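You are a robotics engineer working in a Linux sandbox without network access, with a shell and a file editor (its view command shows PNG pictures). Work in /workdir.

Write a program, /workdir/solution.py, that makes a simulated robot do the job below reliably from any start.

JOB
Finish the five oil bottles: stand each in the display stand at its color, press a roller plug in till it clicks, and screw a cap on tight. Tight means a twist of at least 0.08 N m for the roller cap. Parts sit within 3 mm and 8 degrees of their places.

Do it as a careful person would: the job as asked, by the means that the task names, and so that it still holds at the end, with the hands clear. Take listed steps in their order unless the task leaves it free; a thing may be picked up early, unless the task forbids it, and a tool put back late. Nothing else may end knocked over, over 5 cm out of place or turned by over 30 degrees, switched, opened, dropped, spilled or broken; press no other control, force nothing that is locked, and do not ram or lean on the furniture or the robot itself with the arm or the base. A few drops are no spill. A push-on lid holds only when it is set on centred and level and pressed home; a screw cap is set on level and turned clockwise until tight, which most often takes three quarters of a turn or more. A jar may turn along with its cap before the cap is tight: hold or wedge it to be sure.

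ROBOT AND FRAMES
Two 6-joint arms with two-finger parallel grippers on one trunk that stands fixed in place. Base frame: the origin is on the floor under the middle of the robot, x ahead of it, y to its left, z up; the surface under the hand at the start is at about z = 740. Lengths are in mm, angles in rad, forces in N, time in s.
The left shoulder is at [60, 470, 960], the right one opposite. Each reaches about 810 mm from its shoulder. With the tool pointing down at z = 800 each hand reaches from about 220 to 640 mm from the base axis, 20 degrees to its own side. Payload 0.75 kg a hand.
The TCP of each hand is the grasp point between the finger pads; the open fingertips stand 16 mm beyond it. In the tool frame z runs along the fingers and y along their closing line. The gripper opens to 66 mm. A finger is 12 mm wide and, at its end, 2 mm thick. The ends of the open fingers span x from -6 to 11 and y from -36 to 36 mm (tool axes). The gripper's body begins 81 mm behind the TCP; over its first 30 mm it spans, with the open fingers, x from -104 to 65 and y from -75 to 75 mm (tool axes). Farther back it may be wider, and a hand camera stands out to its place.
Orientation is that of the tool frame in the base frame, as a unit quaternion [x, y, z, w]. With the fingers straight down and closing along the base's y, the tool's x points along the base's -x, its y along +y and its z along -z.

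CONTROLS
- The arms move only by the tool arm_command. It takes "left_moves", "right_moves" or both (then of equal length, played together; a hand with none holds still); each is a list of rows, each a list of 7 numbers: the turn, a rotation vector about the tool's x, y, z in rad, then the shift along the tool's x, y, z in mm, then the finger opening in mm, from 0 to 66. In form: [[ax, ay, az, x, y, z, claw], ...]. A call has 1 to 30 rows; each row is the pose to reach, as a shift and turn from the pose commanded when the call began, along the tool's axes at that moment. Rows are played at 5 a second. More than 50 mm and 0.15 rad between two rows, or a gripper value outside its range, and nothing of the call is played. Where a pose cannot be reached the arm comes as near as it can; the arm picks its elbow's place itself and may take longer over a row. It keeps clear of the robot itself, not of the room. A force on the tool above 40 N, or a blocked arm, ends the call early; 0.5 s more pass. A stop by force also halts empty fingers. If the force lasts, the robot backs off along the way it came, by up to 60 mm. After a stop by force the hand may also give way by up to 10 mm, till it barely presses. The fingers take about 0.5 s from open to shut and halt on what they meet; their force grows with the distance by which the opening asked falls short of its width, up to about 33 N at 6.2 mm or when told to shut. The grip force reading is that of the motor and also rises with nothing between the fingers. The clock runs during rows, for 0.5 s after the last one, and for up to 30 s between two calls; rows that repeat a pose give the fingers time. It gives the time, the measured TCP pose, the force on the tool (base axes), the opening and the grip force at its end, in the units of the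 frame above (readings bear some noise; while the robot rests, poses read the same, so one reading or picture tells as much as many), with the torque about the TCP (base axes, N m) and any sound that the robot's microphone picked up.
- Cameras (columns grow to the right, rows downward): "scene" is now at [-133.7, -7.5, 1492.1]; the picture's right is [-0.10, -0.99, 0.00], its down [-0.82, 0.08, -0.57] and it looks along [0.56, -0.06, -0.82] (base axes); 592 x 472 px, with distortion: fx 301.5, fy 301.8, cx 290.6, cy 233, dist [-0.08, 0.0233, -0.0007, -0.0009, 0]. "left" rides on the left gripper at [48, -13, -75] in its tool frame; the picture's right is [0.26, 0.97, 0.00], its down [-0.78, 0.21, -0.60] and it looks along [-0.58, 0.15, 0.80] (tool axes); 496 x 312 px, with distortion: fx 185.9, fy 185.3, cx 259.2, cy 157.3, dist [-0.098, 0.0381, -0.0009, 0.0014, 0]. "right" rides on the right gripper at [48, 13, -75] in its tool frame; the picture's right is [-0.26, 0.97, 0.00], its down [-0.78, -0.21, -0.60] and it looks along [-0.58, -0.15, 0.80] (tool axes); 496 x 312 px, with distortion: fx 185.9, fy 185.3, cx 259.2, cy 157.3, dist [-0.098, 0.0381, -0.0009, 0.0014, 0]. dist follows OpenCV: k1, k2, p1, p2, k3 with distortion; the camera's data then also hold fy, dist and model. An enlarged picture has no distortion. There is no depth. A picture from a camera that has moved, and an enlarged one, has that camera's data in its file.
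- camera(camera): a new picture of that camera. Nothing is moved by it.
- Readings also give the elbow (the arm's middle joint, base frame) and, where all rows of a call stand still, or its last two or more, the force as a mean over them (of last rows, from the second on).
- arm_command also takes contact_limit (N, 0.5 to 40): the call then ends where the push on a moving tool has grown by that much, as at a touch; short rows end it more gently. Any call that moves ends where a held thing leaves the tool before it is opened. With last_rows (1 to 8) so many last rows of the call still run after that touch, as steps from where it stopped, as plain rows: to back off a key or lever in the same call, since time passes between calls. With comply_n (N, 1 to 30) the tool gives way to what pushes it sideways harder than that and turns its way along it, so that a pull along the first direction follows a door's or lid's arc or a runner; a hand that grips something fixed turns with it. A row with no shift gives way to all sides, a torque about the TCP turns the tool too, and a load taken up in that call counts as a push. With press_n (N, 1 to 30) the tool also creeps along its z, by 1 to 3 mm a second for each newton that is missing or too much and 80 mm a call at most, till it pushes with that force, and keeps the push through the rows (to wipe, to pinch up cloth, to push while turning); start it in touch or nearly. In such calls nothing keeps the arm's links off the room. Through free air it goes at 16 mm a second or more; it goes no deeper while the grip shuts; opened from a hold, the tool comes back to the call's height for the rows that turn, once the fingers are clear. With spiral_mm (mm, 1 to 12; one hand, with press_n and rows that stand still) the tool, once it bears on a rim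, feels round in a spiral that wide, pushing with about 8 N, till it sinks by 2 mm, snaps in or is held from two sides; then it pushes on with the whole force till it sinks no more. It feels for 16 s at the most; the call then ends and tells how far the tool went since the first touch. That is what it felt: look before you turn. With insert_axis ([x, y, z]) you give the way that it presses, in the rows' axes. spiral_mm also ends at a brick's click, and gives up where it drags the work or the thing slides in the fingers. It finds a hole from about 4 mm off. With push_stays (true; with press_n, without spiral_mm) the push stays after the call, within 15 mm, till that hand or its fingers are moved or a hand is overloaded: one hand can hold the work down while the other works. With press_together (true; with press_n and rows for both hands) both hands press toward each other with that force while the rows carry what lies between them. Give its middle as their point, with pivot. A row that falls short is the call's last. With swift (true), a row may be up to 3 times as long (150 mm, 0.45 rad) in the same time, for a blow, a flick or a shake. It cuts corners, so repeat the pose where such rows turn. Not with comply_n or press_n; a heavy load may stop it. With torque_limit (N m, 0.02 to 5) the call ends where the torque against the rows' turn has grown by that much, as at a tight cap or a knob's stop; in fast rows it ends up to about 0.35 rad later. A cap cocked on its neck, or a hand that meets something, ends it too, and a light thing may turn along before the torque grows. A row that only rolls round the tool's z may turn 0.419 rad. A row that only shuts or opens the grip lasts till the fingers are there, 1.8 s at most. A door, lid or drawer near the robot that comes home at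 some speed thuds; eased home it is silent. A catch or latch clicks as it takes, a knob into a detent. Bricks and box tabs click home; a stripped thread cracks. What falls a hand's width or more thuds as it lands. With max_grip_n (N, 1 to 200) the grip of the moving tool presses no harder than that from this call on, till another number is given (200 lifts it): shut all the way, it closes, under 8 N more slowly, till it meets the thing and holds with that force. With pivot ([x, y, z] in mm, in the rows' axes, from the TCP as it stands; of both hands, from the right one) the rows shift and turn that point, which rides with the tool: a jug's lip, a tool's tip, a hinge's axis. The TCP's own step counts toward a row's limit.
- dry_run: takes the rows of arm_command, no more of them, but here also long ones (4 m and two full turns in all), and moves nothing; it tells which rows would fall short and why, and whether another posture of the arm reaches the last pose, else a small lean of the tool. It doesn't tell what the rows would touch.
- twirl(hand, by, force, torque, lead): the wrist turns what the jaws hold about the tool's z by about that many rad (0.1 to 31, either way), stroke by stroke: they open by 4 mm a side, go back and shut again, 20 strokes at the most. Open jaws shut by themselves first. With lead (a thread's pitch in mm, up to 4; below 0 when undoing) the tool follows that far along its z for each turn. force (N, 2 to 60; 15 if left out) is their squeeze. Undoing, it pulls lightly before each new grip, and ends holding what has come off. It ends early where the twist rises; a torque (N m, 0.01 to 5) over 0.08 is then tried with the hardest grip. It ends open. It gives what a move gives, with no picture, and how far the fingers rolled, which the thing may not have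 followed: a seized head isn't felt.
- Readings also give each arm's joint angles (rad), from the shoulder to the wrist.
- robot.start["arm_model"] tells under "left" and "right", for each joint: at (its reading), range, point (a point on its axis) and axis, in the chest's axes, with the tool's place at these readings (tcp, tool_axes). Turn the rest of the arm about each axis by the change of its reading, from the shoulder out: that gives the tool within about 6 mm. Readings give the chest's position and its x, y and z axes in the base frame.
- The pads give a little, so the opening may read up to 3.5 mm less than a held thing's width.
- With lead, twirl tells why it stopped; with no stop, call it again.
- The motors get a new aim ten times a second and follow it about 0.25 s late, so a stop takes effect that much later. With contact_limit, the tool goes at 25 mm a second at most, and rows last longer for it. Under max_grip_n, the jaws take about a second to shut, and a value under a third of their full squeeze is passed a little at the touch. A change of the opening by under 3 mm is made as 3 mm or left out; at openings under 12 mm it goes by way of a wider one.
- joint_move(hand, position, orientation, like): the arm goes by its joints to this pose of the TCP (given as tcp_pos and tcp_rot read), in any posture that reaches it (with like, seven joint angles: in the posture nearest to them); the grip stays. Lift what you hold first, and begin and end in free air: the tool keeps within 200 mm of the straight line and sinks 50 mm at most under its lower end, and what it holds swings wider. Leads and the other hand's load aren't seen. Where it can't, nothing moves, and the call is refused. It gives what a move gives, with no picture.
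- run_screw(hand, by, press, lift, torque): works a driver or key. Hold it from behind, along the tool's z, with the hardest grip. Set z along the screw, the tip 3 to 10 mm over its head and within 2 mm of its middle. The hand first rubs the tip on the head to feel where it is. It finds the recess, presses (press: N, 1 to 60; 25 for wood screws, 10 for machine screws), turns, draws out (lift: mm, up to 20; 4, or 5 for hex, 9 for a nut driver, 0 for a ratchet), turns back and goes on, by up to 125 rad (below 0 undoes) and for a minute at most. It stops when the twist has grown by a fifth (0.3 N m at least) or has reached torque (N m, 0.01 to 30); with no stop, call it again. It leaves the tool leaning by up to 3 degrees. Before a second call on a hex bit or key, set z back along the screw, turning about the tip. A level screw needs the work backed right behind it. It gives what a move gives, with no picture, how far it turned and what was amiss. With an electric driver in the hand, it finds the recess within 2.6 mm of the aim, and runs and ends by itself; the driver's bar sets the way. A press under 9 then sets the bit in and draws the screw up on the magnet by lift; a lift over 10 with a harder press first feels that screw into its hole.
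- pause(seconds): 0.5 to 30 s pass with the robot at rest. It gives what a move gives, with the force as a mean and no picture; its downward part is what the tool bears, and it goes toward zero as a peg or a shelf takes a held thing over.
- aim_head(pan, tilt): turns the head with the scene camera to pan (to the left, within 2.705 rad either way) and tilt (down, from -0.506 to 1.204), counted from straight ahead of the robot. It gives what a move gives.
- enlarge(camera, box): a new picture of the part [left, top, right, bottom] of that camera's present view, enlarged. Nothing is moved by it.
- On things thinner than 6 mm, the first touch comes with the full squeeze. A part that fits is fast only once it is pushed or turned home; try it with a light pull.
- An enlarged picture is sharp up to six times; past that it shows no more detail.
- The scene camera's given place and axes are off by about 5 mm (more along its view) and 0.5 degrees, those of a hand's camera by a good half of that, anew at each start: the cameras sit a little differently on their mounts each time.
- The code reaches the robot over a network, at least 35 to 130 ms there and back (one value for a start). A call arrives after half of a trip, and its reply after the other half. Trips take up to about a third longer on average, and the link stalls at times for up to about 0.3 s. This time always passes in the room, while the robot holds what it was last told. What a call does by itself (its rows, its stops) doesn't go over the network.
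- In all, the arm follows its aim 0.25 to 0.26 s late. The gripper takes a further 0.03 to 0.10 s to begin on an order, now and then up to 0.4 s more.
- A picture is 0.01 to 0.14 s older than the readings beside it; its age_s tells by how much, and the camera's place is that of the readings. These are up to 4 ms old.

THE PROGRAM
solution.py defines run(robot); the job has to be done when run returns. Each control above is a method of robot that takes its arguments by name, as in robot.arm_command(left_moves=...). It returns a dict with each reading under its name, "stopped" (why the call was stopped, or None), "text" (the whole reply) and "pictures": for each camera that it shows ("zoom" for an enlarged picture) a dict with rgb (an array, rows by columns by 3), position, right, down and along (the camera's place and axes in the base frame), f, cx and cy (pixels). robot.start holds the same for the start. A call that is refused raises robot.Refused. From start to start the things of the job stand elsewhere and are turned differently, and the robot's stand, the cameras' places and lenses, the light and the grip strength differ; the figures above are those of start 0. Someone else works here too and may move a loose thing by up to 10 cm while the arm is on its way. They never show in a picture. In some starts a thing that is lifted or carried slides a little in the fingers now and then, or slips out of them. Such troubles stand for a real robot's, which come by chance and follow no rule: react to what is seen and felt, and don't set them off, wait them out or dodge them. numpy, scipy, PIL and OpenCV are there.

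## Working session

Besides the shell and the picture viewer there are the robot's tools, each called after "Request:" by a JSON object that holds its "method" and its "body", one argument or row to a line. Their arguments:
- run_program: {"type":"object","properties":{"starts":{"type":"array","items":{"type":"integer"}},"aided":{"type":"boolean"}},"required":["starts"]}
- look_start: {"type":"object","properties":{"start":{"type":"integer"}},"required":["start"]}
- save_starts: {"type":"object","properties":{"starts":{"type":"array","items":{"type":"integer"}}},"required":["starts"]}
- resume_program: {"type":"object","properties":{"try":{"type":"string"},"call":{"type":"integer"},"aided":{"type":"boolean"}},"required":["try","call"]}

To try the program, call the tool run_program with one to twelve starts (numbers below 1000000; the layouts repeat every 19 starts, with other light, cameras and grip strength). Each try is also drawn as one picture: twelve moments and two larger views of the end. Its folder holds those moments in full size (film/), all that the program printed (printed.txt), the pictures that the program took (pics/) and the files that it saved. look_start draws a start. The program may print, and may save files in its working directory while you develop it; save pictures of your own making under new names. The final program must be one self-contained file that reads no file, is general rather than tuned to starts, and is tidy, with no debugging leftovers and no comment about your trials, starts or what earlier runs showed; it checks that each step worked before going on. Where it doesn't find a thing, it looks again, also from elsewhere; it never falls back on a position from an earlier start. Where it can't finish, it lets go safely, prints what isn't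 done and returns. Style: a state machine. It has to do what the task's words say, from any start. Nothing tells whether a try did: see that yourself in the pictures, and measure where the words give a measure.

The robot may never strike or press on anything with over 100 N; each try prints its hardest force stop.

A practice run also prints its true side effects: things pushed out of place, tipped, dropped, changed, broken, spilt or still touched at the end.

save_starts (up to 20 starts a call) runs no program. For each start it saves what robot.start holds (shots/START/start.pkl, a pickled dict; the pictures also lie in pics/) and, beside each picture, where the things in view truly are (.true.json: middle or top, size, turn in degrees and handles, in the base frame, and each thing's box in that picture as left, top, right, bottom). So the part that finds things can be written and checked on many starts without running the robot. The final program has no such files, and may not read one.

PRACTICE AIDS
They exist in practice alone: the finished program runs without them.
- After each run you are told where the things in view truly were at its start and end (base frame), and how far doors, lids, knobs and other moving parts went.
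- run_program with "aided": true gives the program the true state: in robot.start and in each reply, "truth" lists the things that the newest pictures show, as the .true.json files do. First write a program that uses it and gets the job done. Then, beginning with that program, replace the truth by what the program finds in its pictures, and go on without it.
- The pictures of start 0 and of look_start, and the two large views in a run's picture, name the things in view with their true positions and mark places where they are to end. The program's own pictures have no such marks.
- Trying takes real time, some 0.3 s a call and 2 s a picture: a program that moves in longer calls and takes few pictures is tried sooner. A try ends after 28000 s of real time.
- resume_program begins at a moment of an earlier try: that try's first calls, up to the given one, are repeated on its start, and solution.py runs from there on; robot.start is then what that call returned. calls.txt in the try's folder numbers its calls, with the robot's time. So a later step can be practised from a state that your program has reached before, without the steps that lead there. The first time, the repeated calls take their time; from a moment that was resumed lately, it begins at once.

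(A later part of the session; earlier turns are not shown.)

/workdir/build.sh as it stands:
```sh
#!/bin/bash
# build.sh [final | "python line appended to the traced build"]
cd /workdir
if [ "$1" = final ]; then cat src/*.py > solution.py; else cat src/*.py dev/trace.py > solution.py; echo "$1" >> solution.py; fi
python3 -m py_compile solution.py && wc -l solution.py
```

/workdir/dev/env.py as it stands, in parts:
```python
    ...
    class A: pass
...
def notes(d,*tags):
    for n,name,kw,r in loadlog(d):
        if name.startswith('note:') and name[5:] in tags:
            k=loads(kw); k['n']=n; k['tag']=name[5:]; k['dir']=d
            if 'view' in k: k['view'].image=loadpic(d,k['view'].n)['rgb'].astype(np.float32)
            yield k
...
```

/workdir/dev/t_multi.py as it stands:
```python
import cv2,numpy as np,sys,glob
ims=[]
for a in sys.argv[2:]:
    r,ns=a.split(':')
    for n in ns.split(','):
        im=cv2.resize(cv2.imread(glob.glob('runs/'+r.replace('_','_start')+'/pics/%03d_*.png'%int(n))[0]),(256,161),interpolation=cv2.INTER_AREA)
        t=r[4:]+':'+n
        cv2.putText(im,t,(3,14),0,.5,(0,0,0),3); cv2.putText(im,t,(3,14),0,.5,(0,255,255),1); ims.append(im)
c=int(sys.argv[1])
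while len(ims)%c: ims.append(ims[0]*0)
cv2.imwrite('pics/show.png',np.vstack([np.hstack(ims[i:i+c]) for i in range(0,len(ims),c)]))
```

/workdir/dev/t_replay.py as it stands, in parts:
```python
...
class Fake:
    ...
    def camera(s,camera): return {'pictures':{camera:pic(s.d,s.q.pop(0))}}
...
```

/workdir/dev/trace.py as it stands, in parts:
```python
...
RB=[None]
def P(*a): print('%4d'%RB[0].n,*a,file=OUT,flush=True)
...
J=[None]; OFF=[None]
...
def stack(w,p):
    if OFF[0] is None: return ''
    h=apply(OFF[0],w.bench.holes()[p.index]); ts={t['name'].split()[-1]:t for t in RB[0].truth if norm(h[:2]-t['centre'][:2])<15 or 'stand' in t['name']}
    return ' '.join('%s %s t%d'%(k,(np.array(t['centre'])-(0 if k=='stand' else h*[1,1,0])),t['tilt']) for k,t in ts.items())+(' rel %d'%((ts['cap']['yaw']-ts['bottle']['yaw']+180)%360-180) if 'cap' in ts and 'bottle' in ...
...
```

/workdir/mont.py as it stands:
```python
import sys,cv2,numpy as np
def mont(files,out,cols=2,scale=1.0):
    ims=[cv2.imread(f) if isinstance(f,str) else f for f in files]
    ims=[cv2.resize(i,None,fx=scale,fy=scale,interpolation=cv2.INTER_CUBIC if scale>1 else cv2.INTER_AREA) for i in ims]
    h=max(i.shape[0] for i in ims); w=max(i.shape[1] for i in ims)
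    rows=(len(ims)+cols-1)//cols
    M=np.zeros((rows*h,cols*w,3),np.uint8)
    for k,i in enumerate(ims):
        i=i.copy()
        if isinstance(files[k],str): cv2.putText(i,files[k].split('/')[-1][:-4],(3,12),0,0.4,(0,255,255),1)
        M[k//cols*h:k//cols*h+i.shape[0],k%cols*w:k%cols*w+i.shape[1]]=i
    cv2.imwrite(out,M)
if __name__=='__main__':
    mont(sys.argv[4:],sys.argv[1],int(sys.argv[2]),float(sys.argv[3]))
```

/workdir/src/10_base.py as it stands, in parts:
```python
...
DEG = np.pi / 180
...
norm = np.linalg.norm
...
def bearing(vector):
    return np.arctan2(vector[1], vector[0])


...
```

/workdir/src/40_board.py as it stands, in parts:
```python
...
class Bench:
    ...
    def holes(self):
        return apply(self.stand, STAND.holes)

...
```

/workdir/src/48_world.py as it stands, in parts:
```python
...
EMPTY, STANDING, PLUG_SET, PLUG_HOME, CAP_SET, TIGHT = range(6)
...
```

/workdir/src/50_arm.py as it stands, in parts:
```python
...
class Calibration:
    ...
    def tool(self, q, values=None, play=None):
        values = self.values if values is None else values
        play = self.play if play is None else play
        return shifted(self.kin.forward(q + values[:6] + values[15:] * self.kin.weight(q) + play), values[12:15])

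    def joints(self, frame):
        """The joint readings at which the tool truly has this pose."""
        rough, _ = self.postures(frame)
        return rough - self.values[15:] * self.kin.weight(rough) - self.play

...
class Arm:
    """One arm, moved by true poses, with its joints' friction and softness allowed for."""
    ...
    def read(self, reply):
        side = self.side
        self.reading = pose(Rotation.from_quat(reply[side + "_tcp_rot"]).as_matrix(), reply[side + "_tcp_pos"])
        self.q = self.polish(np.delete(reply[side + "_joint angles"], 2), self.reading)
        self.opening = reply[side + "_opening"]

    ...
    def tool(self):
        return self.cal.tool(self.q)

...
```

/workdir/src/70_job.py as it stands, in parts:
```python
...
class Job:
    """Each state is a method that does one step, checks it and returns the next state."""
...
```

Request:
{"method": "run_program", "body": {
  "starts": [222,223,224,225,226,227,228,229,230,231,232,233]
}}

```text
start 222: the program ran to its end; ended at 1748 s after 719 calls; force stops 0; side effects: none; picture: runs/050_start222/film.png
truly, at the start (base frame, mm): lavender blend bottle middle [367.0, 121.0, 787.0], turned 0.0 degrees; mint blend bottle middle [376.0, 344.0, 750.0], turned -180.0 degrees; rose blend bottle middle [393.0, 29.0, 783.0], turned -92.0 degrees; lemon blend bottle middle [314.0, 249.0, 783.0], turned 108.0 degrees; juniper blend bottle middle [283.0, 152.0, 774.0], turned 17.0 degrees; roller plug middle [384.0, -102.0, 756.0], turned 46.0 degrees; roller cap middle [437.0, -185.0, 765.0], turned 0.0 degrees; roller plug middle [409.0, -137.0, 756.0], turned 109.0 degrees; roller cap middle [437.0, -235.0, 765.0], turned 0.0 degrees; roller plug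 middle [403.0, -195.0, 756.0], turned -15.0 degrees; roller cap middle [437.0, -285.0, 765.0], turned 0.0 degrees; roller plug middle [352.0, -235.0, 765.0], turned 0.0 degrees; roller cap middle [540.0, -182.0, 759.0], turned -172.0 degrees; roller plug middle [385.0, -352.0, 747.0], turned -87.0 degrees; roller cap middle [633.0, -312.0, 750.0], turned 144.0 degrees; bottling board middle [437.0, -10.0, 752.0], turned -90.0 degrees
truly, at the end (base frame, mm): lavender blend bottle middle [481.0, 80.0, 791.0], turned 44.0 degrees; mint blend bottle middle [480.0, 34.0, 791.0], turned -48.0 degrees; rose blend bottle middle [481.0, -14.0, 791.0], turned -137.0 degrees; lemon blend bottle middle [480.0, -61.0, 791.0], turned -61.0 degrees; juniper blend bottle middle [480.0, -108.0, 791.0], turned -127.0 degrees; roller cap middle [480.0, 34.0, 829.0], turned -45.0 degrees; roller cap middle [481.0, -14.0, 829.0], turned -26.0 degrees; roller cap middle [480.0, -61.0, 829.0], turned 150.0 degrees; roller cap middle [481.0, 80.0, 829.0], turned 46.0 degrees; roller cap middle [480.0, -108.0, 829.0], turned 43.0 degrees
All five bottles stand at their colours, plugged and capped.

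start 223: the program ran to its end; ended at 1708 s after 728 calls; force stops 0; side effects: none; picture: runs/050_start223/film.png
truly, at the start (base frame, mm): lavender blend bottle middle [423.0, 75.0, 783.0], turned 24.0 degrees; mint blend bottle middle [480.0, 251.0, 783.0], turned -81.0 degrees; rose blend bottle middle [420.0, -27.0, 783.0], turned -114.0 degrees; lemon blend bottle middle [383.0, 151.0, 774.0], turned 166.0 degrees; juniper blend bottle middle [424.0, 112.0, 783.0], turned 104.0 degrees; roller plug middle [463.0, -99.0, 756.0], turned -51.0 degrees; roller cap middle [537.0, -235.0, 765.0], turned 0.0 degrees; roller plug middle [372.0, -156.0, 747.0], turned 112.0 degrees; roller cap middle [498.0, -283.0, 759.0], turned 132.0 degrees; roller plug middle [409.0, -237.0, 756.0], turned 67.0 degrees; roller cap middle [525.0, -414.0, 750.0], turned -157.0 degrees; roller plug middle [403.0, -269.0, 756.0], turned 1.0 degrees; roller cap middle [607.0, -235.0, 765.0], turned 0.0 degrees; roller plug middle [359.0, -339.0, 747.0], turned -168.0 degrees; roller cap middle [599.0, -274.0, 759.0], turned 50.0 degrees; display stand middle [582.0, -60.0, 763.0], turned -90.0 degrees
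truly, at the end (base frame, mm): lavender blend bottle middle [578.0, 31.0, 791.0], turned 6.0 degrees; mint blend bottle middle [577.0, -16.0, 791.0], turned 80.0 degrees; rose blend bottle middle [577.0, -63.0, 791.0], turned 71.0 degrees; lemon blend bottle middle [577.0, -110.0, 791.0], turned 52.0 degrees; juniper blend bottle middle [577.0, -157.0, 791.0], turned -26.0 degrees; roller plug middle [577.0, -157.0, 830.0], turned 26.0 degrees; roller cap middle [577.0, -16.0, 829.0], turned -160.0 degrees; roller plug middle [577.0, -110.0, 830.0], turned -17.0 degrees; roller cap middle [577.0, -110.0, 829.0], turned 17.0 degrees; roller cap middle [577.0, 31.0, 829.0], turned 43.0 degrees; roller cap middle [577.0, -63.0, 829.0], turned -128.0 degrees; roller cap middle [577.0, -157.0, 829.0], turned 30.0 degrees
All five bottles stand at their colours, plugged and capped.

start 224: the program ran to its end; ended at 1740 s after 714 calls; force stops 0; side effects: none; picture: runs/050_start224/film.png
truly, at the start (base frame, mm): lavender blend bottle middle [212.0, 99.0, 750.0], turned -89.0 degrees; mint blend bottle middle [293.0, 289.0, 774.0], turned -57.0 degrees; rose blend bottle middle [235.0, 41.0, 774.0], turned -175.0 degrees; lemon blend bottle middle [212.0, 192.0, 750.0], turned 94.0 degrees; juniper blend bottle middle [317.0, 119.0, 787.0], turned 36.0 degrees; roller cap middle [360.0, -205.0, 759.0], turned 23.0 degrees; roller plug middle [264.0, -206.0, 756.0], turned 144.0 degrees; roller cap middle [387.0, -285.0, 765.0], turned 0.0 degrees; roller plug middle [302.0, -240.0, 765.0], turned 0.0 degrees; roller cap middle [405.0, -346.0, 759.0], turned -31.0 degrees; roller plug middle [302.0, -285.0, 765.0], turned 0.0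 degrees; roller cap middle [497.0, -177.0, 759.0], turned 86.0 degrees; roller plug middle [344.0, -324.0, 756.0], turned -2.0 degrees; roller cap middle [452.0, -266.0, 759.0], turned -175.0 degrees; display stand middle [432.0, -60.0, 763.0], turned -90.0 degrees; bottling board middle [387.0, -60.0, 752.0], turned -90.0 degrees
truly, at the end (base frame, mm): lavender blend bottle middle [437.0, 32.0, 791.0], turned 121.0 degrees; mint blend bottle middle [436.0, -15.0, 791.0], turned -175.0 degrees; rose blend bottle middle [434.0, -62.0, 791.0], turned -45.0 degrees; lemon blend bottle middle [433.0, -110.0, 791.0], turned -133.0 degrees; juniper blend bottle middle [432.0, -156.0, 791.0], turned -63.0 degrees; roller plug middle [432.0, -156.0, 830.0], turned 89.0 degrees; roller cap middle [437.0, 32.0, 829.0], turned 43.0 degrees; roller cap middle [436.0, -15.0, 829.0], turned 1.0 degrees; roller cap middle [434.0, -62.0, 829.0], turned 51.0 degrees; roller cap middle [432.0, -156.0, 829.0], turned 41.0 degrees; roller cap middle [433.0, -110.0, 829.0], turned 38.0 degrees
check: the stand is not where it was
All five bottles stand at their colours, plugged and capped.

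start 225: the program ran to its end; ended at 1760 s after 725 calls; force stops 0; side effects: none; picture: runs/050_start225/film.png
truly, at the start (base frame, mm): lavender blend bottle middle [302.0, 24.0, 750.0], turned 89.0 degrees; mint blend bottle middle [411.0, 272.0, 774.0], turned -17.0 degrees; rose blend bottle middle [356.0, -26.0, 783.0], turned -113.0 degrees; lemon blend bottle middle [305.0, 200.0, 750.0], turned 86.0 degrees; juniper blend bottle middle [359.0, 87.0, 783.0], turned 61.0 degrees; roller plug middle [466.0, -168.0, 756.0], turned -79.0 degrees; roller cap middle [487.0, -235.0, 765.0], turned 0.0 degrees; roller plug middle [402.0, -195.0, 765.0], turned 0.0 degrees; roller cap middle [487.0, -285.0, 765.0], turned 0.0 degrees; roller plug middle [306.0, -213.0, 747.0], turned -92.0 degrees; roller cap middle [487.0, -335.0, 765.0], turned 0.0 degrees; roller plug middle [307.0, -304.0, 747.0], turned 1.0 degrees; roller cap middle [575.0, -213.0, 759.0], turned -121.0 degrees; roller plug middle [393.0, -393.0, 747.0], turned 167.0 degrees; roller cap middle [552.0, -315.0, 759.0], turned 74.0 degrees; bottling board middle [487.0, -60.0, 752.0], turned -90.0 degrees
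truly, at the end (base frame, mm): lavender blend bottle middle [531.0, 35.0, 791.0], turned -64.0 degrees; mint blend bottle middle [531.0, -13.0, 791.0], turned 31.0 degrees; rose blend bottle middle [530.0, -60.0, 791.0], turned -108.0 degrees; lemon blend bottle middle [529.0, -107.0, 791.0], turned -134.0 degrees; juniper blend bottle middle [528.0, -154.0, 791.0], turned -96.0 degrees; roller cap middle [531.0, -13.0, 829.0], turned -58.0 degrees; roller cap middle [531.0, 35.0, 829.0], turned 35.0 degrees; roller cap middle [530.0, -60.0, 829.0], turned 166.0 degrees; roller cap middle [528.0, -154.0, 829.0], turned 19.0 degrees; roller cap middle [529.0, -107.0, 829.0], turned 34.0 degrees
All five bottles stand at their colours, plugged and capped.

start 226: the program ran to its end; ended at 2390 s after 1002 calls; force stops 0; side effects: none; picture: runs/050_start226/film.png
truly, at the start (base frame, mm): lavender blend bottle middle [251.0, 77.0, 750.0], turned 85.0 degrees; mint blend bottle middle [260.0, 182.0, 750.0], turned -90.0 degrees; rose blend bottle middle [419.0, 46.0, 783.0], turned 29.0 degrees; lemon blend bottle middle [310.0, 144.0, 783.0], turned -97.0 degrees; juniper blend bottle middle [367.0, 119.0, 787.0], turned 36.0 degrees; roller plug middle [384.0, -99.0, 756.0], turned 86.0 degrees; roller cap middle [456.0, -213.0, 759.0], turned -62.0 degrees; roller plug middle [381.0, -165.0, 756.0], turned -125.0 degrees; roller cap middle [452.0, -284.0, 759.0], turned 122.0 degrees; roller plug middle [305.0, -252.0, 756.0], turned 111.0 degrees; roller cap middle [437.0, -335.0, 765.0], turned 0.0 degrees; roller plug middle [384.0, -284.0, 756.0], turned -59.0 degrees; roller cap middle [515.0, -226.0, 759.0], turned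 144.0 degrees; roller plug middle [404.0, -389.0, 747.0], turned 97.0 degrees; roller cap middle [606.0, -312.0, 750.0], turned -14.0 degrees; bottling board middle [437.0, -60.0, 752.0], turned -90.0 degrees
truly, at the end (base frame, mm): lavender blend bottle middle [469.0, -41.0, 791.0], turned -169.0 degrees; mint blend bottle middle [460.0, -87.0, 791.0], turned -3.0 degrees; rose blend bottle middle [452.0, -133.0, 791.0], turned -45.0 degrees; lemon blend bottle middle [443.0, -179.0, 791.0], turned 154.0 degrees; juniper blend bottle middle [434.0, -226.0, 791.0], turned -74.0 degrees; roller cap middle [434.0, -226.0, 829.0], turned 112.0 degrees; roller plug middle [443.0, -179.0, 830.0], turned 52.0 degrees; roller cap middle [443.0, -179.0, 829.0], turned -161.0 degrees; roller cap middle [469.0, -41.0, 829.0], turned 176.0 degrees; roller plug middle [452.0, -133.0, 830.0], turned 79.0 degrees; roller cap middle [452.0, -133.0, 829.0], turned 83.0 degrees; roller plug middle [434.0, -225.0, 830.0], turned -34.0 degrees; roller cap middle [460.0, -87.0, 829.0], turned 167.0 degrees
grasp: the left arm stopped in row 5 (left hand): the held thing left the tool; the commanded pose is now the measured one
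insert: the plug has tipped between the fingers
insert: the bottle is not where it was
check: the stand is not where it was
insert: the bottle is not where it was
All five bottles stand at their colours, plugged and capped.

start 227: the program ran to its end; ended at 1796 s after 733 calls; force stops 0; side effects: none; picture: runs/050_start227/film.png
truly, at the start (base frame, mm): lavender blend bottle middle [516.0, 106.0, 783.0], turned 108.0 degrees; mint blend bottle middle [499.0, 268.0, 783.0], turned 102.0 degrees; rose blend bottle middle [417.0, 61.0, 783.0], turned -53.0 degrees; lemon blend bottle middle [467.0, 217.0, 787.0], turned 27.0 degrees; juniper blend bottle middle [370.0, 144.0, 774.0], turned 70.0 degrees; roller plug middle [442.0, -45.0, 756.0], turned 103.0 degrees; roller cap middle [537.0, -185.0, 765.0], turned 0.0 degrees; roller plug middle [490.0, -112.0, 756.0], turned 171.0 degrees; roller cap middle [563.0, -227.0, 759.0], turned 88.0 degrees; roller plug middle [403.0, -167.0, 756.0], turned -34.0 degrees; roller cap middle [537.0, -285.0, 765.0], turned 0.0 degrees; roller plug middle [401.0, -232.0, 756.0], turned -168.0 degrees; roller cap middle [672.0, -190.0, 759.0], turned -28.0 degrees; roller plug middle [366.0, -255.0, 747.0], turned -82.0 degrees; roller cap middle [663.0, -252.0, 759.0], turned -6.0 degrees; bottling board middle [537.0, -10.0, 752.0], turned -90.0 degrees
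truly, at the end (base frame, mm): lavender blend bottle middle [578.0, 81.0, 791.0], turned 10.0 degrees; mint blend bottle middle [578.0, 33.0, 791.0], turned 76.0 degrees; rose blend bottle middle [579.0, -13.0, 791.0], turned 165.0 degrees; lemon blend bottle middle [579.0, -60.0, 791.0], turned -60.0 degrees; juniper blend bottle middle [579.0, -107.0, 791.0], turned -63.0 degrees; roller cap middle [579.0, -13.0, 829.0], turned -34.0 degrees; roller cap middle [578.0, 81.0, 829.0], turned 44.0 degrees; roller cap middle [578.0, 33.0, 829.0], turned -173.0 degrees; roller cap middle [579.0, -60.0, 829.0], turned 38.0 degrees; roller cap middle [579.0, -107.0, 829.0], turned 30.0 degrees
All five bottles stand at their colours, plugged and capped.

start 228: the program ran to its end; ended at 2018 s after 822 calls; force stops 0; side effects: none; picture: runs/050_start228/film.png
truly, at the start (base frame, mm): lavender blend bottle middle [355.0, 134.0, 750.0], turned -88.0 degrees; mint blend bottle middle [417.0, 336.0, 774.0], turned 144.0 degrees; rose blend bottle middle [378.0, 89.0, 774.0], turned 31.0 degrees; lemon blend bottle middle [429.0, 217.0, 783.0], turned 104.0 degrees; juniper blend bottle middle [353.0, 198.0, 750.0], turned -91.0 degrees; roller plug middle [486.0, -40.0, 756.0], turned 166.0 degrees; roller cap middle [537.0, -185.0, 765.0], turned 0.0 degrees; roller plug middle [371.0, -102.0, 747.0], turned 89.0 degrees; roller cap middle [537.0, -235.0, 765.0], turned 0.0 degrees; roller plug middle [486.0, -163.0, 756.0], turned -125.0 degrees; roller cap middle [523.0, -312.0, 759.0], turned -83.0 degrees; roller plug middle [412.0, -210.0, 756.0], turned -76.0 degrees; roller cap middle [659.0, -132.0, 759.0], turned 64.0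 degrees; roller plug middle [411.0, -276.0, 756.0], turned 136.0 degrees; roller cap middle [661.0, -201.0, 759.0], turned 35.0 degrees; bottling board middle [537.0, -10.0, 752.0], turned -90.0 degrees
truly, at the end (base frame, mm): lavender blend bottle middle [581.0, 86.0, 791.0], turned -38.0 degrees; mint blend bottle middle [579.0, 39.0, 791.0], turned -14.0 degrees; rose blend bottle middle [577.0, -8.0, 791.0], turned -66.0 degrees; lemon blend bottle middle [576.0, -55.0, 791.0], turned 94.0 degrees; juniper blend bottle middle [574.0, -101.0, 791.0], turned -17.0 degrees; roller cap middle [577.0, -8.0, 829.0], turned -168.0 degrees; roller cap middle [579.0, 39.0, 829.0], turned -137.0 degrees; roller cap middle [576.0, -55.0, 829.0], turned 28.0 degrees; roller cap middle [574.0, -101.0, 829.0], turned 8.0 degrees; roller cap middle [581.0, 86.0, 829.0], turned 8.0 degrees
All five bottles stand at their colours, plugged and capped.

start 229: the program ran to its end; ended at 2081 s after 810 calls; force stops 0; side effects: none; picture: runs/050_start229/film.png
truly, at the start (base frame, mm): lavender blend bottle middle [308.0, 154.0, 783.0], turned 16.0 degrees; mint blend bottle middle [405.0, 263.0, 783.0], turned 121.0 degrees; rose blend bottle middle [380.0, 6.0, 783.0], turned -163.0 degrees; lemon blend bottle middle [331.0, 240.0, 783.0], turned -94.0 degrees; juniper blend bottle middle [410.0, 189.0, 783.0], turned 103.0 degrees; roller plug middle [370.0, -64.0, 756.0], turned -65.0 degrees; roller cap middle [426.0, -158.0, 759.0], turned -6.0 degrees; roller plug middle [397.0, -116.0, 756.0], turned -97.0 degrees; roller cap middle [437.0, -235.0, 765.0], turned 0.0 degrees; roller plug middle [327.0, -191.0, 756.0], turned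 -21.0 degrees; roller cap middle [437.0, -285.0, 765.0], turned 0.0 degrees; roller plug middle [406.0, -210.0, 756.0], turned 88.0 degrees; roller cap middle [529.0, -192.0, 759.0], turned -27.0 degrees; roller plug middle [352.0, -345.0, 747.0], turned -125.0 degrees; roller cap middle [594.0, -251.0, 750.0], turned 88.0 degrees; display stand middle [482.0, -10.0, 763.0], turned -90.0 degrees
truly, at the end (base frame, mm): lavender blend bottle middle [484.0, 79.0, 791.0], turned -62.0 degrees; mint blend bottle middle [485.0, 33.0, 791.0], turned 97.0 degrees; rose blend bottle middle [487.0, -14.0, 791.0], turned 24.0 degrees; lemon blend bottle middle [488.0, -62.0, 791.0], turned -25.0 degrees; juniper blend bottle middle [489.0, -109.0, 791.0], turned 125.0 degrees; roller cap middle [488.0, -62.0, 829.0], turned -21.0 degrees; roller cap middle [487.0, -14.0, 829.0], turned -144.0 degrees; roller cap middle [485.0, 33.0, 829.0], turned -7.0 degrees; roller cap middle [484.0, 79.0, 829.0], turned 61.0 degrees; roller cap middle [489.0, -109.0, 829.0], turned 43.0 degrees
insert: the plug does not sit in the fingers as expected
grasp: the right arm stopped in row 4 (right hand): the held thing left the tool; the commanded pose is now the measured one
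grasp: the right arm stopped in row 4 (right hand): the held thing left the tool; the commanded pose is now the measured one
All five bottles stand at their colours, plugged and capped.

start 230: the program ran to its end; ended at 1911 s after 771 calls; force stops 0; side effects: none; picture: runs/050_start230/film.png
truly, at the start (base frame, mm): lavender blend bottle middle [348.0, 19.0, 783.0], turned 5.0 degrees; mint blend bottle middle [230.0, 207.0, 774.0], turned -147.0 degrees; rose blend bottle middle [269.0, -32.0, 783.0], turned 52.0 degrees; lemon blend bottle middle [212.0, 155.0, 750.0], turned 82.0 degrees; juniper blend bottle middle [235.0, 93.0, 774.0], turned 151.0 degrees; roller plug middle [309.0, -163.0, 756.0], turned 20.0 degrees; roller cap middle [366.0, -227.0, 759.0], turned 8.0 degrees; roller plug middle [333.0, -230.0, 756.0], turned -76.0 degrees; roller cap middle [412.0, -348.0, 759.0], turned -77.0 degrees; roller plug middle [253.0, -315.0, 756.0], turned -39.0 degrees; roller cap middle [387.0, -385.0, 765.0], turned 0.0 degrees; roller cap middle [462.0, -263.0, 759.0], turned 123.0 degrees; roller plug middle [253.0, -409.0, 756.0], turned -5.0 degrees; roller cap middle [457.0, -335.0, 765.0], turned 0.0 degrees; display stand middle [432.0, -110.0, 763.0], turned -90.0 degrees; bottling board middle [387.0, -110.0, 752.0], turned -90.0 degrees
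truly, at the end (base frame, mm): lavender blend bottle middle [439.0, -16.0, 791.0], turned -130.0 degrees; mint blend bottle middle [438.0, -62.0, 791.0], turned -20.0 degrees; rose blend bottle middle [438.0, -110.0, 791.0], turned -163.0 degrees; lemon blend bottle middle [439.0, -157.0, 791.0], turned 24.0 degrees; juniper blend bottle middle [439.0, -204.0, 791.0], turned -26.0 degrees; roller cap middle [438.0, -110.0, 829.0], turned 55.0 degrees; roller cap middle [439.0, -204.0, 829.0], turned 22.0 degrees; roller cap middle [438.0, -62.0, 829.0], turned -1.0 degrees; roller cap middle [439.0, -157.0, 829.0], turned 44.0 degrees; roller cap middle [439.0, -16.0, 829.0], turned -146.0 degrees
All five bottles stand at their colours, plugged and capped.

start 231: the program ran to its end; ended at 1991 s after 818 calls; force stops 0; side effects: none; picture: runs/050_start231/film.png
truly, at the start (base frame, mm): lavender blend bottle middle [265.0, 96.0, 783.0], turned 128.0 degrees; mint blend bottle middle [321.0, 305.0, 774.0], turned -165.0 degrees; rose blend bottle middle [251.0, 17.0, 783.0], turned 2.0 degrees; lemon blend bottle middle [273.0, 150.0, 783.0], turned 38.0 degrees; juniper blend bottle middle [317.0, 119.0, 787.0], turned 36.0 degrees; roller plug middle [340.0, -135.0, 756.0], turned 173.0 degrees; roller cap middle [366.0, -221.0, 759.0], turned 177.0 degrees; roller plug middle [271.0, -178.0, 756.0], turned -36.0 degrees; roller cap middle [387.0, -285.0, 765.0], turned 0.0 degrees; roller plug middle [302.0, -240.0, 765.0], turned 0.0 degrees; roller cap middle [374.0, -322.0, 759.0], turned 22.0 degrees; roller plug middle [197.0, -262.0, 747.0], turned 35.0 degrees; roller cap middle [455.0, -221.0, 759.0], turned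 -177.0 degrees; roller plug middle [302.0, -330.0, 765.0], turned 0.0 degrees; roller cap middle [511.0, -277.0, 759.0], turned -30.0 degrees; display stand middle [432.0, -60.0, 763.0], turned -90.0 degrees
truly, at the end (base frame, mm): lavender blend bottle middle [435.0, 37.0, 791.0], turned -68.0 degrees; mint blend bottle middle [435.0, -10.0, 791.0], turned -63.0 degrees; rose blend bottle middle [434.0, -58.0, 791.0], turned 75.0 degrees; lemon blend bottle middle [432.0, -105.0, 791.0], turned -93.0 degrees; juniper blend bottle middle [431.0, -152.0, 791.0], turned -131.0 degrees; roller cap middle [432.0, -105.0, 829.0], turned 30.0 degrees; roller cap middle [435.0, -10.0, 829.0], turned 70.0 degrees; roller cap middle [435.0, 37.0, 829.0], turned -36.0 degrees; roller cap middle [431.0, -152.0, 829.0], turned 4.0 degrees; roller cap middle [434.0, -58.0, 829.0], turned 13.0 degrees
no plug within reach is left for place 1
check: the stand is not where it was
carry: the right arm stopped in row 6 (right hand): the held thing left the tool; the commanded pose is now the measured one
All five bottles stand at their colours, plugged and capped.

start 232: the program ran to its end; ended at 1664 s after 660 calls; force stops 0; side effects: none; picture: runs/050_start232/film.png
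truly, at the start (base frame, mm): lavender blend bottle middle [228.0, 36.0, 783.0], turned -177.0 degrees; mint blend bottle middle [253.0, 245.0, 750.0], turned -179.0 degrees; rose blend bottle middle [235.0, -29.0, 783.0], turned -35.0 degrees; lemon blend bottle middle [312.0, 117.0, 783.0], turned 106.0 degrees; juniper blend bottle middle [200.0, 100.0, 783.0], turned 15.0 degrees; roller plug middle [224.0, -180.0, 756.0], turned -18.0 degrees; roller cap middle [337.0, -285.0, 765.0], turned 0.0 degrees; roller plug middle [313.0, -239.0, 756.0], turned 88.0 degrees; roller cap middle [337.0, -335.0, 765.0], turned 0.0 degrees; roller plug middle [252.0, -290.0, 765.0], turned 0.0 degrees; roller cap middle [337.0, -385.0, 765.0], turned 0.0 degrees; roller plug middle [287.0, -367.0, 756.0], turned -146.0 degrees; roller cap middle [450.0, -250.0, 759.0], turned 155.0 degrees; roller plug middle [242.0, -462.0, 747.0], turned 8.0 degrees; roller cap middle [494.0, -333.0, 751.0], turned 86.0 degrees; display stand middle [382.0, -110.0, 763.0], turned -90.0 degrees
truly, at the end (base frame, mm): lavender blend bottle middle [384.0, -10.0, 791.0], turned -46.0 degrees; mint blend bottle middle [371.0, -55.0, 791.0], turned 21.0 degrees; rose blend bottle middle [357.0, -100.0, 791.0], turned 118.0 degrees; lemon blend bottle middle [344.0, -146.0, 791.0], turned -180.0 degrees; juniper blend bottle middle [331.0, -190.0, 791.0], turned 16.0 degrees; roller plug middle [331.0, -190.0, 830.0], turned 15.0 degrees; roller cap middle [337.0, -285.0, 765.0], turned 0.0 degrees; roller plug middle [371.0, -55.0, 830.0], turned 93.0 degrees; roller cap middle [384.0, -10.0, 829.0], turned 20.0 degrees; roller cap middle [337.0, -385.0, 765.0], turned 0.0 degrees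; roller plug middle [344.0, -146.0, 830.0], turned 119.0 degrees; roller cap middle [450.0, -249.0, 759.0], turned 155.0 degrees; roller plug middle [357.0, -100.0, 830.0], turned -1.0 degrees; roller cap middle [494.0, -334.0, 750.0], turned 87.0 degrees; blue face towel middle [667.0, -537.0, 760.0], its own corners [[647.0, -439.0, 766.0], [734.0, -463.0, 743.0], [699.0, -480.0, 753.0], [529.0, -601.0, 743.0]], 27% lying open
check: the stand is not where it was
recover: the stand is not where it was
recover: the stand is not where it was
recover: the stand is not where it was
recover: the stand is not where it was
recover: the stand is not where it was
recover: the stand is not where it was
recover: the stand is not where it was
recover: the stand is not where it was
recover: the stand is not where it was
recover: the stand is not where it was
recover: the stand is not where it was
recover: the stand is not where it was
recover: the stand is not where it was
recover: the stand is not where it was
recover: the stand is not where it was
recover: the stand is not where it was
recover: the stand is not where it was
recover: the stand is not where it was
recover: the stand is not where it was
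recover: the stand is not where it was
recover: the stand is not where it was
recover: the stand is not where it was
recover: the stand is not where it was
recover: the stand is not where it was
recover: the stand is not where it was
recover: the stand is not where it was
recover: the stand is not where it was
recover: the stand is not where it was
recover: the stand is not where it was
Not done: place 1 has no cap; place 2 has no cap; place 3 has no cap; place 4 has no cap; place 5 has its cap not tight

start 233: the program ran to its end; ended at 1872 s after 743 calls; force stops 0; side effects: none; picture: runs/050_start233/film.png
truly, at the start (base frame, mm): lavender blend bottle middle [219.0, 2.0, 774.0], turned -140.0 degrees; mint blend bottle middle [318.0, 179.0, 774.0], turned 138.0 degrees; rose blend bottle middle [286.0, -127.0, 783.0], turned 116.0 degrees; lemon blend bottle middle [230.0, 80.0, 774.0], turned 90.0 degrees; juniper blend bottle middle [269.0, 27.0, 783.0], turned -121.0 degrees; roller plug middle [279.0, -216.0, 756.0], turned -81.0 degrees; roller cap middle [342.0, -344.0, 759.0], turned 134.0 degrees; roller cap middle [348.0, -399.0, 759.0], turned -72.0 degrees; roller cap middle [363.0, -445.0, 759.0], turned -56.0 degrees; roller plug middle [266.0, -365.0, 756.0], turned 135.0 degrees; roller cap middle [427.0, -330.0, 759.0], turned -22.0 degrees; roller plug middle [268.0, -464.0, 756.0], turned -35.0 degrees; roller cap middle [517.0, -368.0, 759.0], turned 155.0 degrees; bottling board middle [387.0, -160.0, 752.0], turned -90.0 degrees; display stand middle [432.0, -160.0, 763.0], turned -90.0 degrees; bottle leaflet middle [689.0, -158.0, 873.0], turned -92.0 degrees
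truly, at the end (base frame, mm): lavender blend bottle middle [432.0, -70.0, 791.0], turned -49.0 degrees; mint blend bottle middle [431.0, -117.0, 791.0], turned 21.0 degrees; rose blend bottle middle [430.0, -164.0, 791.0], turned 131.0 degrees; lemon blend bottle middle [429.0, -211.0, 791.0], turned 89.0 degrees; juniper blend bottle middle [428.0, -258.0, 791.0], turned -91.0 degrees; roller cap middle [429.0, -211.0, 829.0], turned 45.0 degrees; roller cap middle [428.0, -258.0, 829.0], turned 43.0 degrees; roller cap middle [431.0, -117.0, 829.0], turned 74.0 degrees; roller cap middle [432.0, -70.0, 829.0], turned 53.0 degrees; roller cap middle [430.0, -164.0, 829.0], turned 57.0 degrees; display stand middle [422.0, -163.0, 763.0], turned -91.0 degrees
check: the stand is not where it was
All five bottles stand at their colours, plugged and capped.
```

```bash
cd /workdir; cat > lsn.sh <<'E'
#!/bin/bash
ls /workdir/runs/${1/_/_start}/pics | grep png | sort -n | awk -F_ -v a=$2 -v b=$3 '$1+0>=a && $1+0<=b' | tr '\n' ' ' | sed 's/\.png//g; s/_zoom/z/g; s/_right/R/g; s/_left/L/g; s/_scene/S/g'; echo
E
chmod +x lsn.sh; ./lsn.sh 050_232 420 530; ./lsn.sh 050_226 200 1100
```

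```text
422z 423R 424z 435R 436z 438R 439z 442R 443z 454R 455z 457R 458z 466z 469z 470R 471z 482R 483z 485R 486z 488R 489z 496z 498z 499R 500z 505R 506z 508R 523R 524z 526R 
201L 202z 205L 206z 211z 213z 214L 221L 222z 224L 225z 227L 228z 241L 242z 244L 245z 250z 252z 253L 261L 262z 265R 266z 269R 270z 277z 279z 280R 281z 292R 293z 295R 296z 298R 299z 312R 313z 316R 317z 326z 329z 330R 331z 341z 343z 344R 345z 361z 363z 375z 378R 379z 382z 383z 385z 386z 387z 388z 389z 390z 391z 393R 394z 396R 397z 409L 410z 412L 413z 422z 424z 425L 426z 436L 437z 441R 442z 444R 445z 448R 449z 451R 452z 453z 455R 456z 458R 459z 466z 468z 469R 470z 485z 487z 488R 489z 501z 503R 504z 506z 507z 508z 509z 510z 511z 512z 513z 515z 517R 518z 520R 521z 527z 530z 531R 537R 538z 541R 550R 551z 554R 555z 557R 558z 559z 561R 562z 565R 566z 581R 582z 584R 585z 590z 593z 594R 595z 607R 608z 610R 611z 613R 614z 623R 624z 627R 628z 633z 636z 637R 638z 648R 649z 651R 652z 654R 655z 662z 666z 667R 668z 673R 674z 676R 692R 693z 695R 704R 708z 711R 712z 714z 715z 716z 717z 718z 719z 720z 721z 722z 724R 725z 727R 728z 740L 741z 743L 744z 751z 753z 754L 755z 760L 761z 766R 782R 783z 785R 795R 796z 798R 799z 803R 804z 816R 817z 819R 820z 825z 828z 829R 830z 835R 836z 838R 853R 854z 856R 866R 867z 869R 870z 872R 873z 885R 886z 888R 889z 896z 899z 900R 901z 906R 907z 909R 924R 925z 927R 938R 939z 942R 943z 945R 946z 957R 958z 960R 961z 968z 971z 972R 973z 983z 985R 986z 988z 989z 990z 991z 992z 993z 994z 995z 996z 998R 999z 1001R 1002z 1010z 1013z 1014R 1015z 1020R 1021z 1023R 1039R 1040z 1042R 1052R 1053z 1055R 1056z 1058R 1059z 1061R 1062z 1064R 1065z 1067R 1068z 
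```

View /workdir/runs/050_start226/film.png

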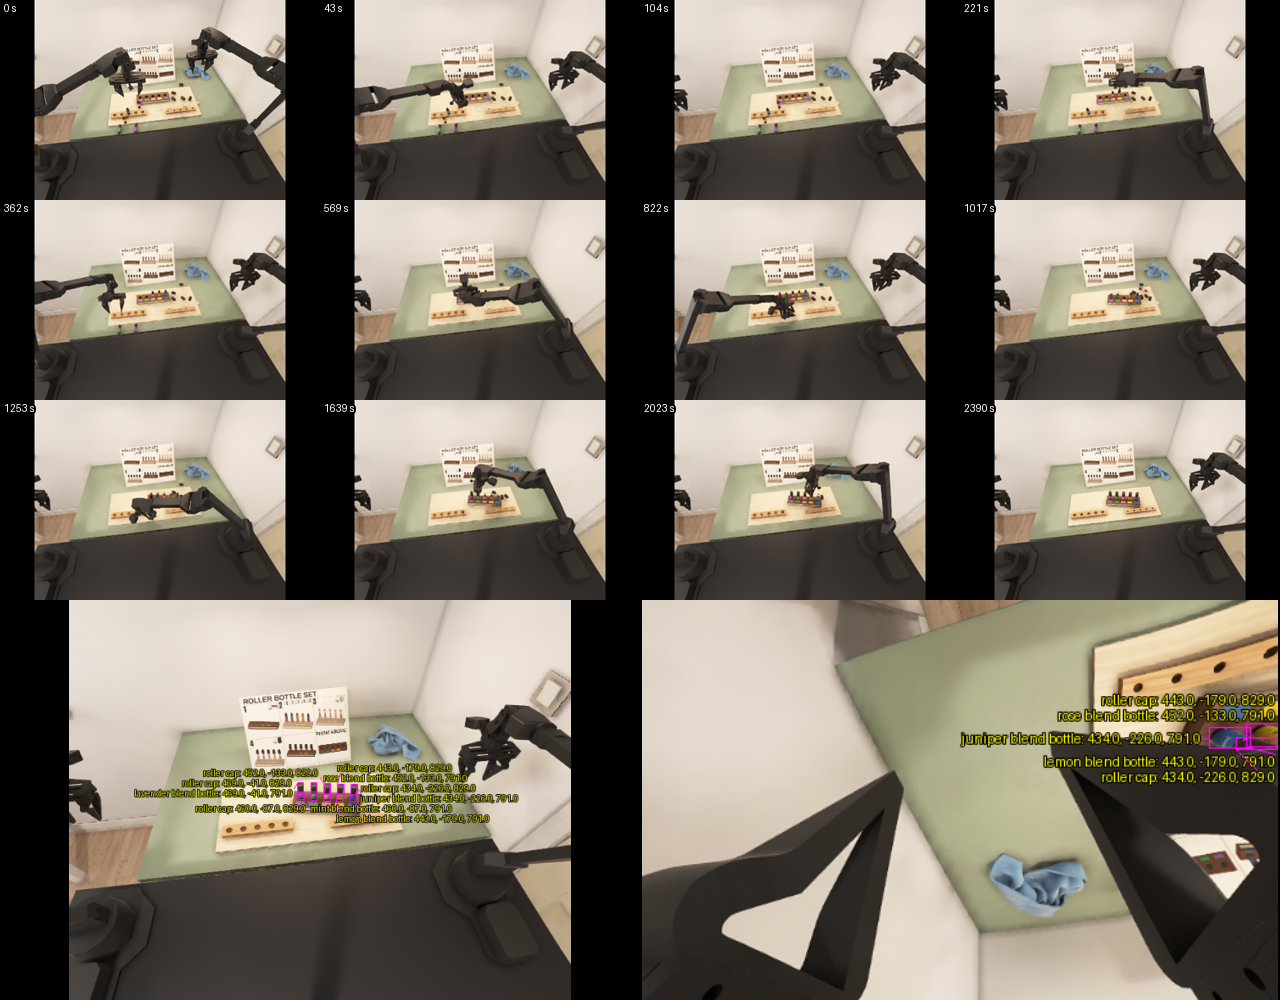

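```bash
cd /workdir && python3 dev/t_multi.py 6 050_226:329,330,331,341,343,345,361,363,375,424,425,437,466,468,469,470,485,487,488,489,501 050_232:498,499,505,508,523,526
```

```text
(no output)
```

View /workdir/pics/show.png

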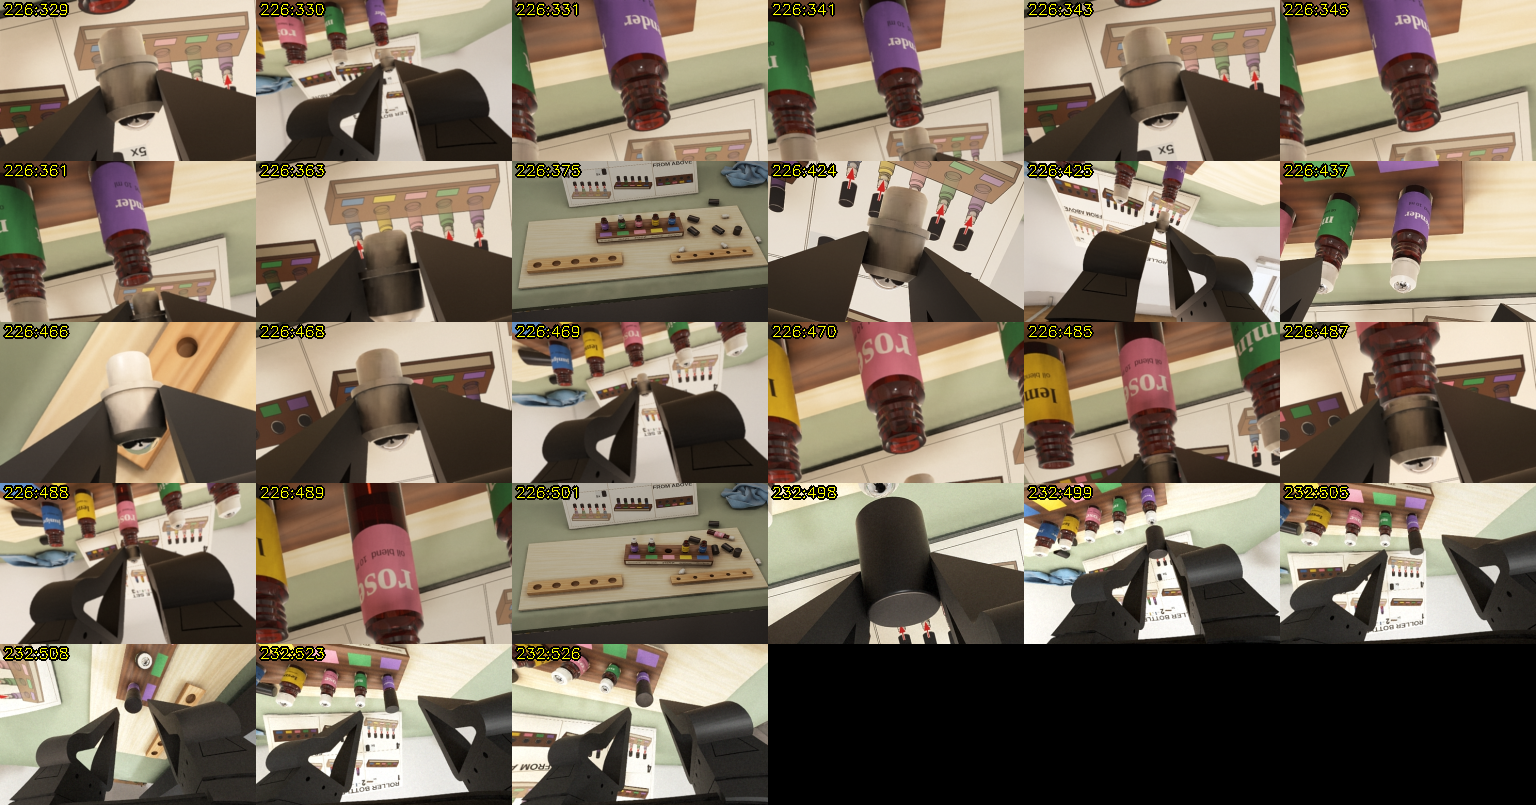

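```bash
cd /workdir && cat > dev/t_drift.py <<'E'
exec(open('/workdir/dev/env.py').read())
class F: n=0; truth=[]
RB[0]=F(); A=[]
for d in sys.argv[1:]:
    K=list(notes(d,'state')); out=[]
    for i,k in enumerate(K):
        if k['name'] in('screw','tighten') and i+3<len(K):
            j=K[i+1]['job']; nx=[x for x in K[i+2:] if x['name'] not in('recover',)][0]['job']; p=j.place.index
            m=(nx.bench.holes()-j.bench.holes())[p,:2]; h=bearing(j.way.frame[:3,2]) if j.way.frame[2,2]>-.99 else bearing(-j.way.frame[:3,0]); h1=bearing(-j.arm.tool[:3,0])
            n=(K[i+1]['n']-k['n'])
            A.append((k['name'][0],j.arm.side[0],np.arccos(-j.way.frame[2,2])/DEG,*m,norm(m)))
            if norm(m)>5: out.append('%s%d%s l%d h%d>%d n%d (%d,%d)'%(k['name'][0],p,j.arm.side[0],A[-1][2],h/DEG,h1/DEG,n,*m))
    print(d[5:8],d[14:],K[-1]['job'].bench.board[:2,3].round(),*out,sep='; ')
for s in 'st':
    for a in 'lr':
        x=np.array([r[2:] for r in A if r[:2]==(s,a)])
        if len(x): print(s,a,len(x),x.mean(0),x.std(0))
E
python3 dev/t_drift.py runs/036_start* runs/044_start*
```

```text
036; 100; [ 390.0 -166.0]
036; 85; [376.0 -59.0]; s1r l0 h119>25 n0 (9,-8); t1r l0 h0>-49 n9 (9,-8)
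036; 86; [439.0  -1.0]
036; 87; [485.0 -54.0]
036; 88; [ 492.0 -157.0]; t4r l24 h70>20 n8 (-4,-2)
036; 89; [445.0 -10.0]
036; 90; [543.0 -59.0]
036; 91; [386.0 -65.0]
036; 92; [480.0 -65.0]
036; 93; [432.0 -55.0]
036; 94; [541.0   1.0]
036; 96; [426.0 -18.0]
044; 101; [484.0  -5.0]
044; 102; [ 439.0 -106.0]
044; 103; [ 485.0 -101.0]
044; 105; [437.0 -14.0]
044; 110; [382.0 -57.0]
044; 115; [434.0   4.0]
044; 116; [ 388.0 -113.0]
044; 117; [393.0 -50.0]
044; 118; [ 340.0 -108.0]
044; 119; [ 386.0 -165.0]
044; 124; [427.0 -16.0]
044; 129; [397.0 -57.0]
s l 49 [29.4 -0.3  0.2  0.6] [5.5 0.4 0.4 0.3]
s r 191 [15.0 -0.4 -0.3  0.8] [15.9  0.9  0.7  1.0]
t l 24 [21.2 -0.3 -0.2  0.7] [9.5 0.6 0.3 0.5]
t r 97 [11.8 -0.3 -0.2  1.0] [12.3  1.4  1.0  1.4]
```

Request:
{"method": "save_starts", "body": {
  "starts": [226,232]
}}

```text
shots/226: start.pkl, pics/000_scene.true.json, pics/000_right.true.json, pics/000_left.true.json
shots/232: start.pkl, pics/000_scene.true.json, pics/000_right.true.json, pics/000_left.true.json
```

```bash
cd /workdir && cat > dev/x_drift.py <<'E'
_st=Job.strokes; _play=Arm.play; ON=[0]
def _strokes(j,arc,path,force,spare):
    ON[0]=1; P('   strokes place',j.place.index,j.arm.side,'lean %.0f'%(np.arccos(-arc[0][2,2])/DEG),'h %.0f > %.0f'%(bearing(-arc[0][:3,0])/DEG,bearing(-arc[-1][:3,0])/DEG),'q0',j.arm.cal.joints(arc[0]),'q1',j.arm.cal.joints(arc[-1]),'open',j.way.opening,'cost %.2f'%j.way.cost); j._arc=arc
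    try: _st(j,arc,path,force,spare)
    finally: ON[0]=0
def _pl(a,aims,claw=None):
    _play(a,aims,claw)
    if ON[0]:
        r=RB[0].camera(camera=a.side); j=J[0]
        P('      d',int(a.claw),'%.1f'%a.opening,(a.tool-j._arc[0 if a.claw else -1])[:3,3],stack(j.world,j.place),[(t['yaw']) for t in r['truth'] if 'stand' in t['name']])
Job.strokes=_strokes; Arm.play=_pl
STOP=lambda j,name: j.world and sum(p.stage==TIGHT for p in j.world.places)>=2 or RB[0].n>900 or j.setbacks>2
E
./build.sh "$(cat dev/x_drift.py)"
```

```text
2035 solution.py
```

Request:
{"method": "run_program", "body": {
  "starts": [232,213],
  "aided": true
}}

```text
start 232: the program ran to its end; ended at 1300 s after 580 calls; force stops 0; side effects: none; picture: runs/052_start232/film.png
truly, at the start (base frame, mm): lavender blend bottle middle [228.0, 36.0, 783.0], turned -177.0 degrees; mint blend bottle middle [253.0, 245.0, 750.0], turned -179.0 degrees; rose blend bottle middle [235.0, -29.0, 783.0], turned -35.0 degrees; lemon blend bottle middle [312.0, 117.0, 783.0], turned 106.0 degrees; juniper blend bottle middle [200.0, 100.0, 783.0], turned 15.0 degrees; roller plug middle [224.0, -180.0, 756.0], turned -18.0 degrees; roller cap middle [337.0, -285.0, 765.0], turned 0.0 degrees; roller plug middle [313.0, -239.0, 756.0], turned 88.0 degrees; roller cap middle [337.0, -335.0, 765.0], turned 0.0 degrees; roller plug middle [252.0, -290.0, 765.0], turned 0.0 degrees; roller cap middle [337.0, -385.0, 765.0], turned 0.0 degrees; roller plug middle [287.0, -367.0, 756.0], turned -146.0 degrees; roller cap middle [450.0, -250.0, 759.0], turned 155.0 degrees; roller plug middle [242.0, -462.0, 747.0], turned 8.0 degrees; roller cap middle [494.0, -333.0, 751.0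], turned 86.0 degrees; display stand middle [382.0, -110.0, 763.0], turned -90.0 degrees
truly, at the end (base frame, mm): lavender blend bottle middle [385.0, -10.0, 791.0], turned -171.0 degrees; mint blend bottle middle [375.0, -56.0, 791.0], turned -13.0 degrees; rose blend bottle middle [366.0, -102.0, 791.0], turned 123.0 degrees; lemon blend bottle middle [356.0, -148.0, 791.0], turned -176.0 degrees; juniper blend bottle middle [347.0, -194.0, 791.0], turned 14.0 degrees; roller plug middle [347.0, -194.0, 830.0], turned 45.0 degrees; roller cap middle [375.0, -56.0, 829.0], turned -14.0 degrees; roller cap middle [385.0, -10.0, 829.0], turned -6.0 degrees; roller cap middle [337.0, -385.0, 765.0], turned 0.0 degrees; roller plug middle [366.0, -102.0, 831.0], turned 175.0 degrees; roller cap middle [450.0, -249.0, 759.0], turned 155.0 degrees; roller plug middle [356.0, -148.0, 830.0], turned -130.0 degrees; roller cap middle [494.0, -334.0, 750.0], turned 87.0 degrees; display stand middle [358.0, -100.0, 763.0], turned -102.0 degrees; bottling board middle [337.0, -110.0, 752.0], turned -90.0 degrees; bottle leaflet middle [656.0, -130.0, 873.0], turned -87.0 degrees
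check: the stand is not where it was

start 213: the program ran to its end; ended at 1307 s after 589 calls; force stops 0; side effects: none; picture: runs/052_start213/film.png
truly, at the start (base frame, mm): lavender blend bottle middle [228.0, 36.0, 783.0], turned -177.0 degrees; mint blend bottle middle [253.0, 245.0, 750.0], turned -179.0 degrees; rose blend bottle middle [235.0, -29.0, 783.0], turned -35.0 degrees; lemon blend bottle middle [312.0, 117.0, 783.0], turned 106.0 degrees; juniper blend bottle middle [200.0, 100.0, 783.0], turned 15.0 degrees; roller plug middle [224.0, -180.0, 756.0], turned -18.0 degrees; roller cap middle [337.0, -285.0, 765.0], turned 0.0 degrees; roller plug middle [313.0, -239.0, 756.0], turned 88.0 degrees; roller cap middle [337.0, -335.0, 765.0], turned 0.0 degrees; roller cap middle [337.0, -385.0, 765.0], turned 0.0 degrees; roller plug middle [287.0, -367.0, 756.0], turned -146.0 degrees; roller cap middle [450.0, -250.0, 759.0], turned 155.0 degrees; roller plug middle [242.0, -462.0, 747.0], turned 8.0 degrees; roller cap middle [494.0, -333.0, 751.0], turned 86.0 degrees; display stand middle [382.0, -110.0, 763.0], turned -90.0 degrees; bottling board middle [337.0, -110.0, 752.0], turned -90.0 degrees
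truly, at the end (base frame, mm): lavender blend bottle middle [387.0, -12.0, 791.0], turned -43.0 degrees; mint blend bottle middle [381.0, -59.0, 791.0], turned -8.0 degrees; rose blend bottle middle [375.0, -105.0, 791.0], turned 148.0 degrees; lemon blend bottle middle [369.0, -151.0, 791.0], turned -121.0 degrees; juniper blend bottle middle [363.0, -198.0, 791.0], turned 28.0 degrees; roller plug middle [363.0, -198.0, 830.0], turned 13.0 degrees; roller cap middle [381.0, -59.0, 829.0], turned -137.0 degrees; roller cap middle [387.0, -12.0, 829.0], turned -2.0 degrees; roller cap middle [404.0, -367.0, 765.0], turned 2.0 degrees; roller plug middle [369.0, -151.0, 830.0], turned 55.0 degrees; roller cap middle [450.0, -249.0, 759.0], turned 155.0 degrees; roller plug middle [375.0, -105.0, 830.0], turned -156.0 degrees; roller cap middle [494.0, -334.0, 750.0], turned 87.0 degrees; display stand middle [367.0, -104.0, 763.0], turned -97.0 degrees; bottling board middle [337.0, -110.0, 752.0], turned -90.0 degrees; bottle leaflet middle [656.0, -130.0, 873.0], turned -87.0 degrees
check: the stand is not where it was
```

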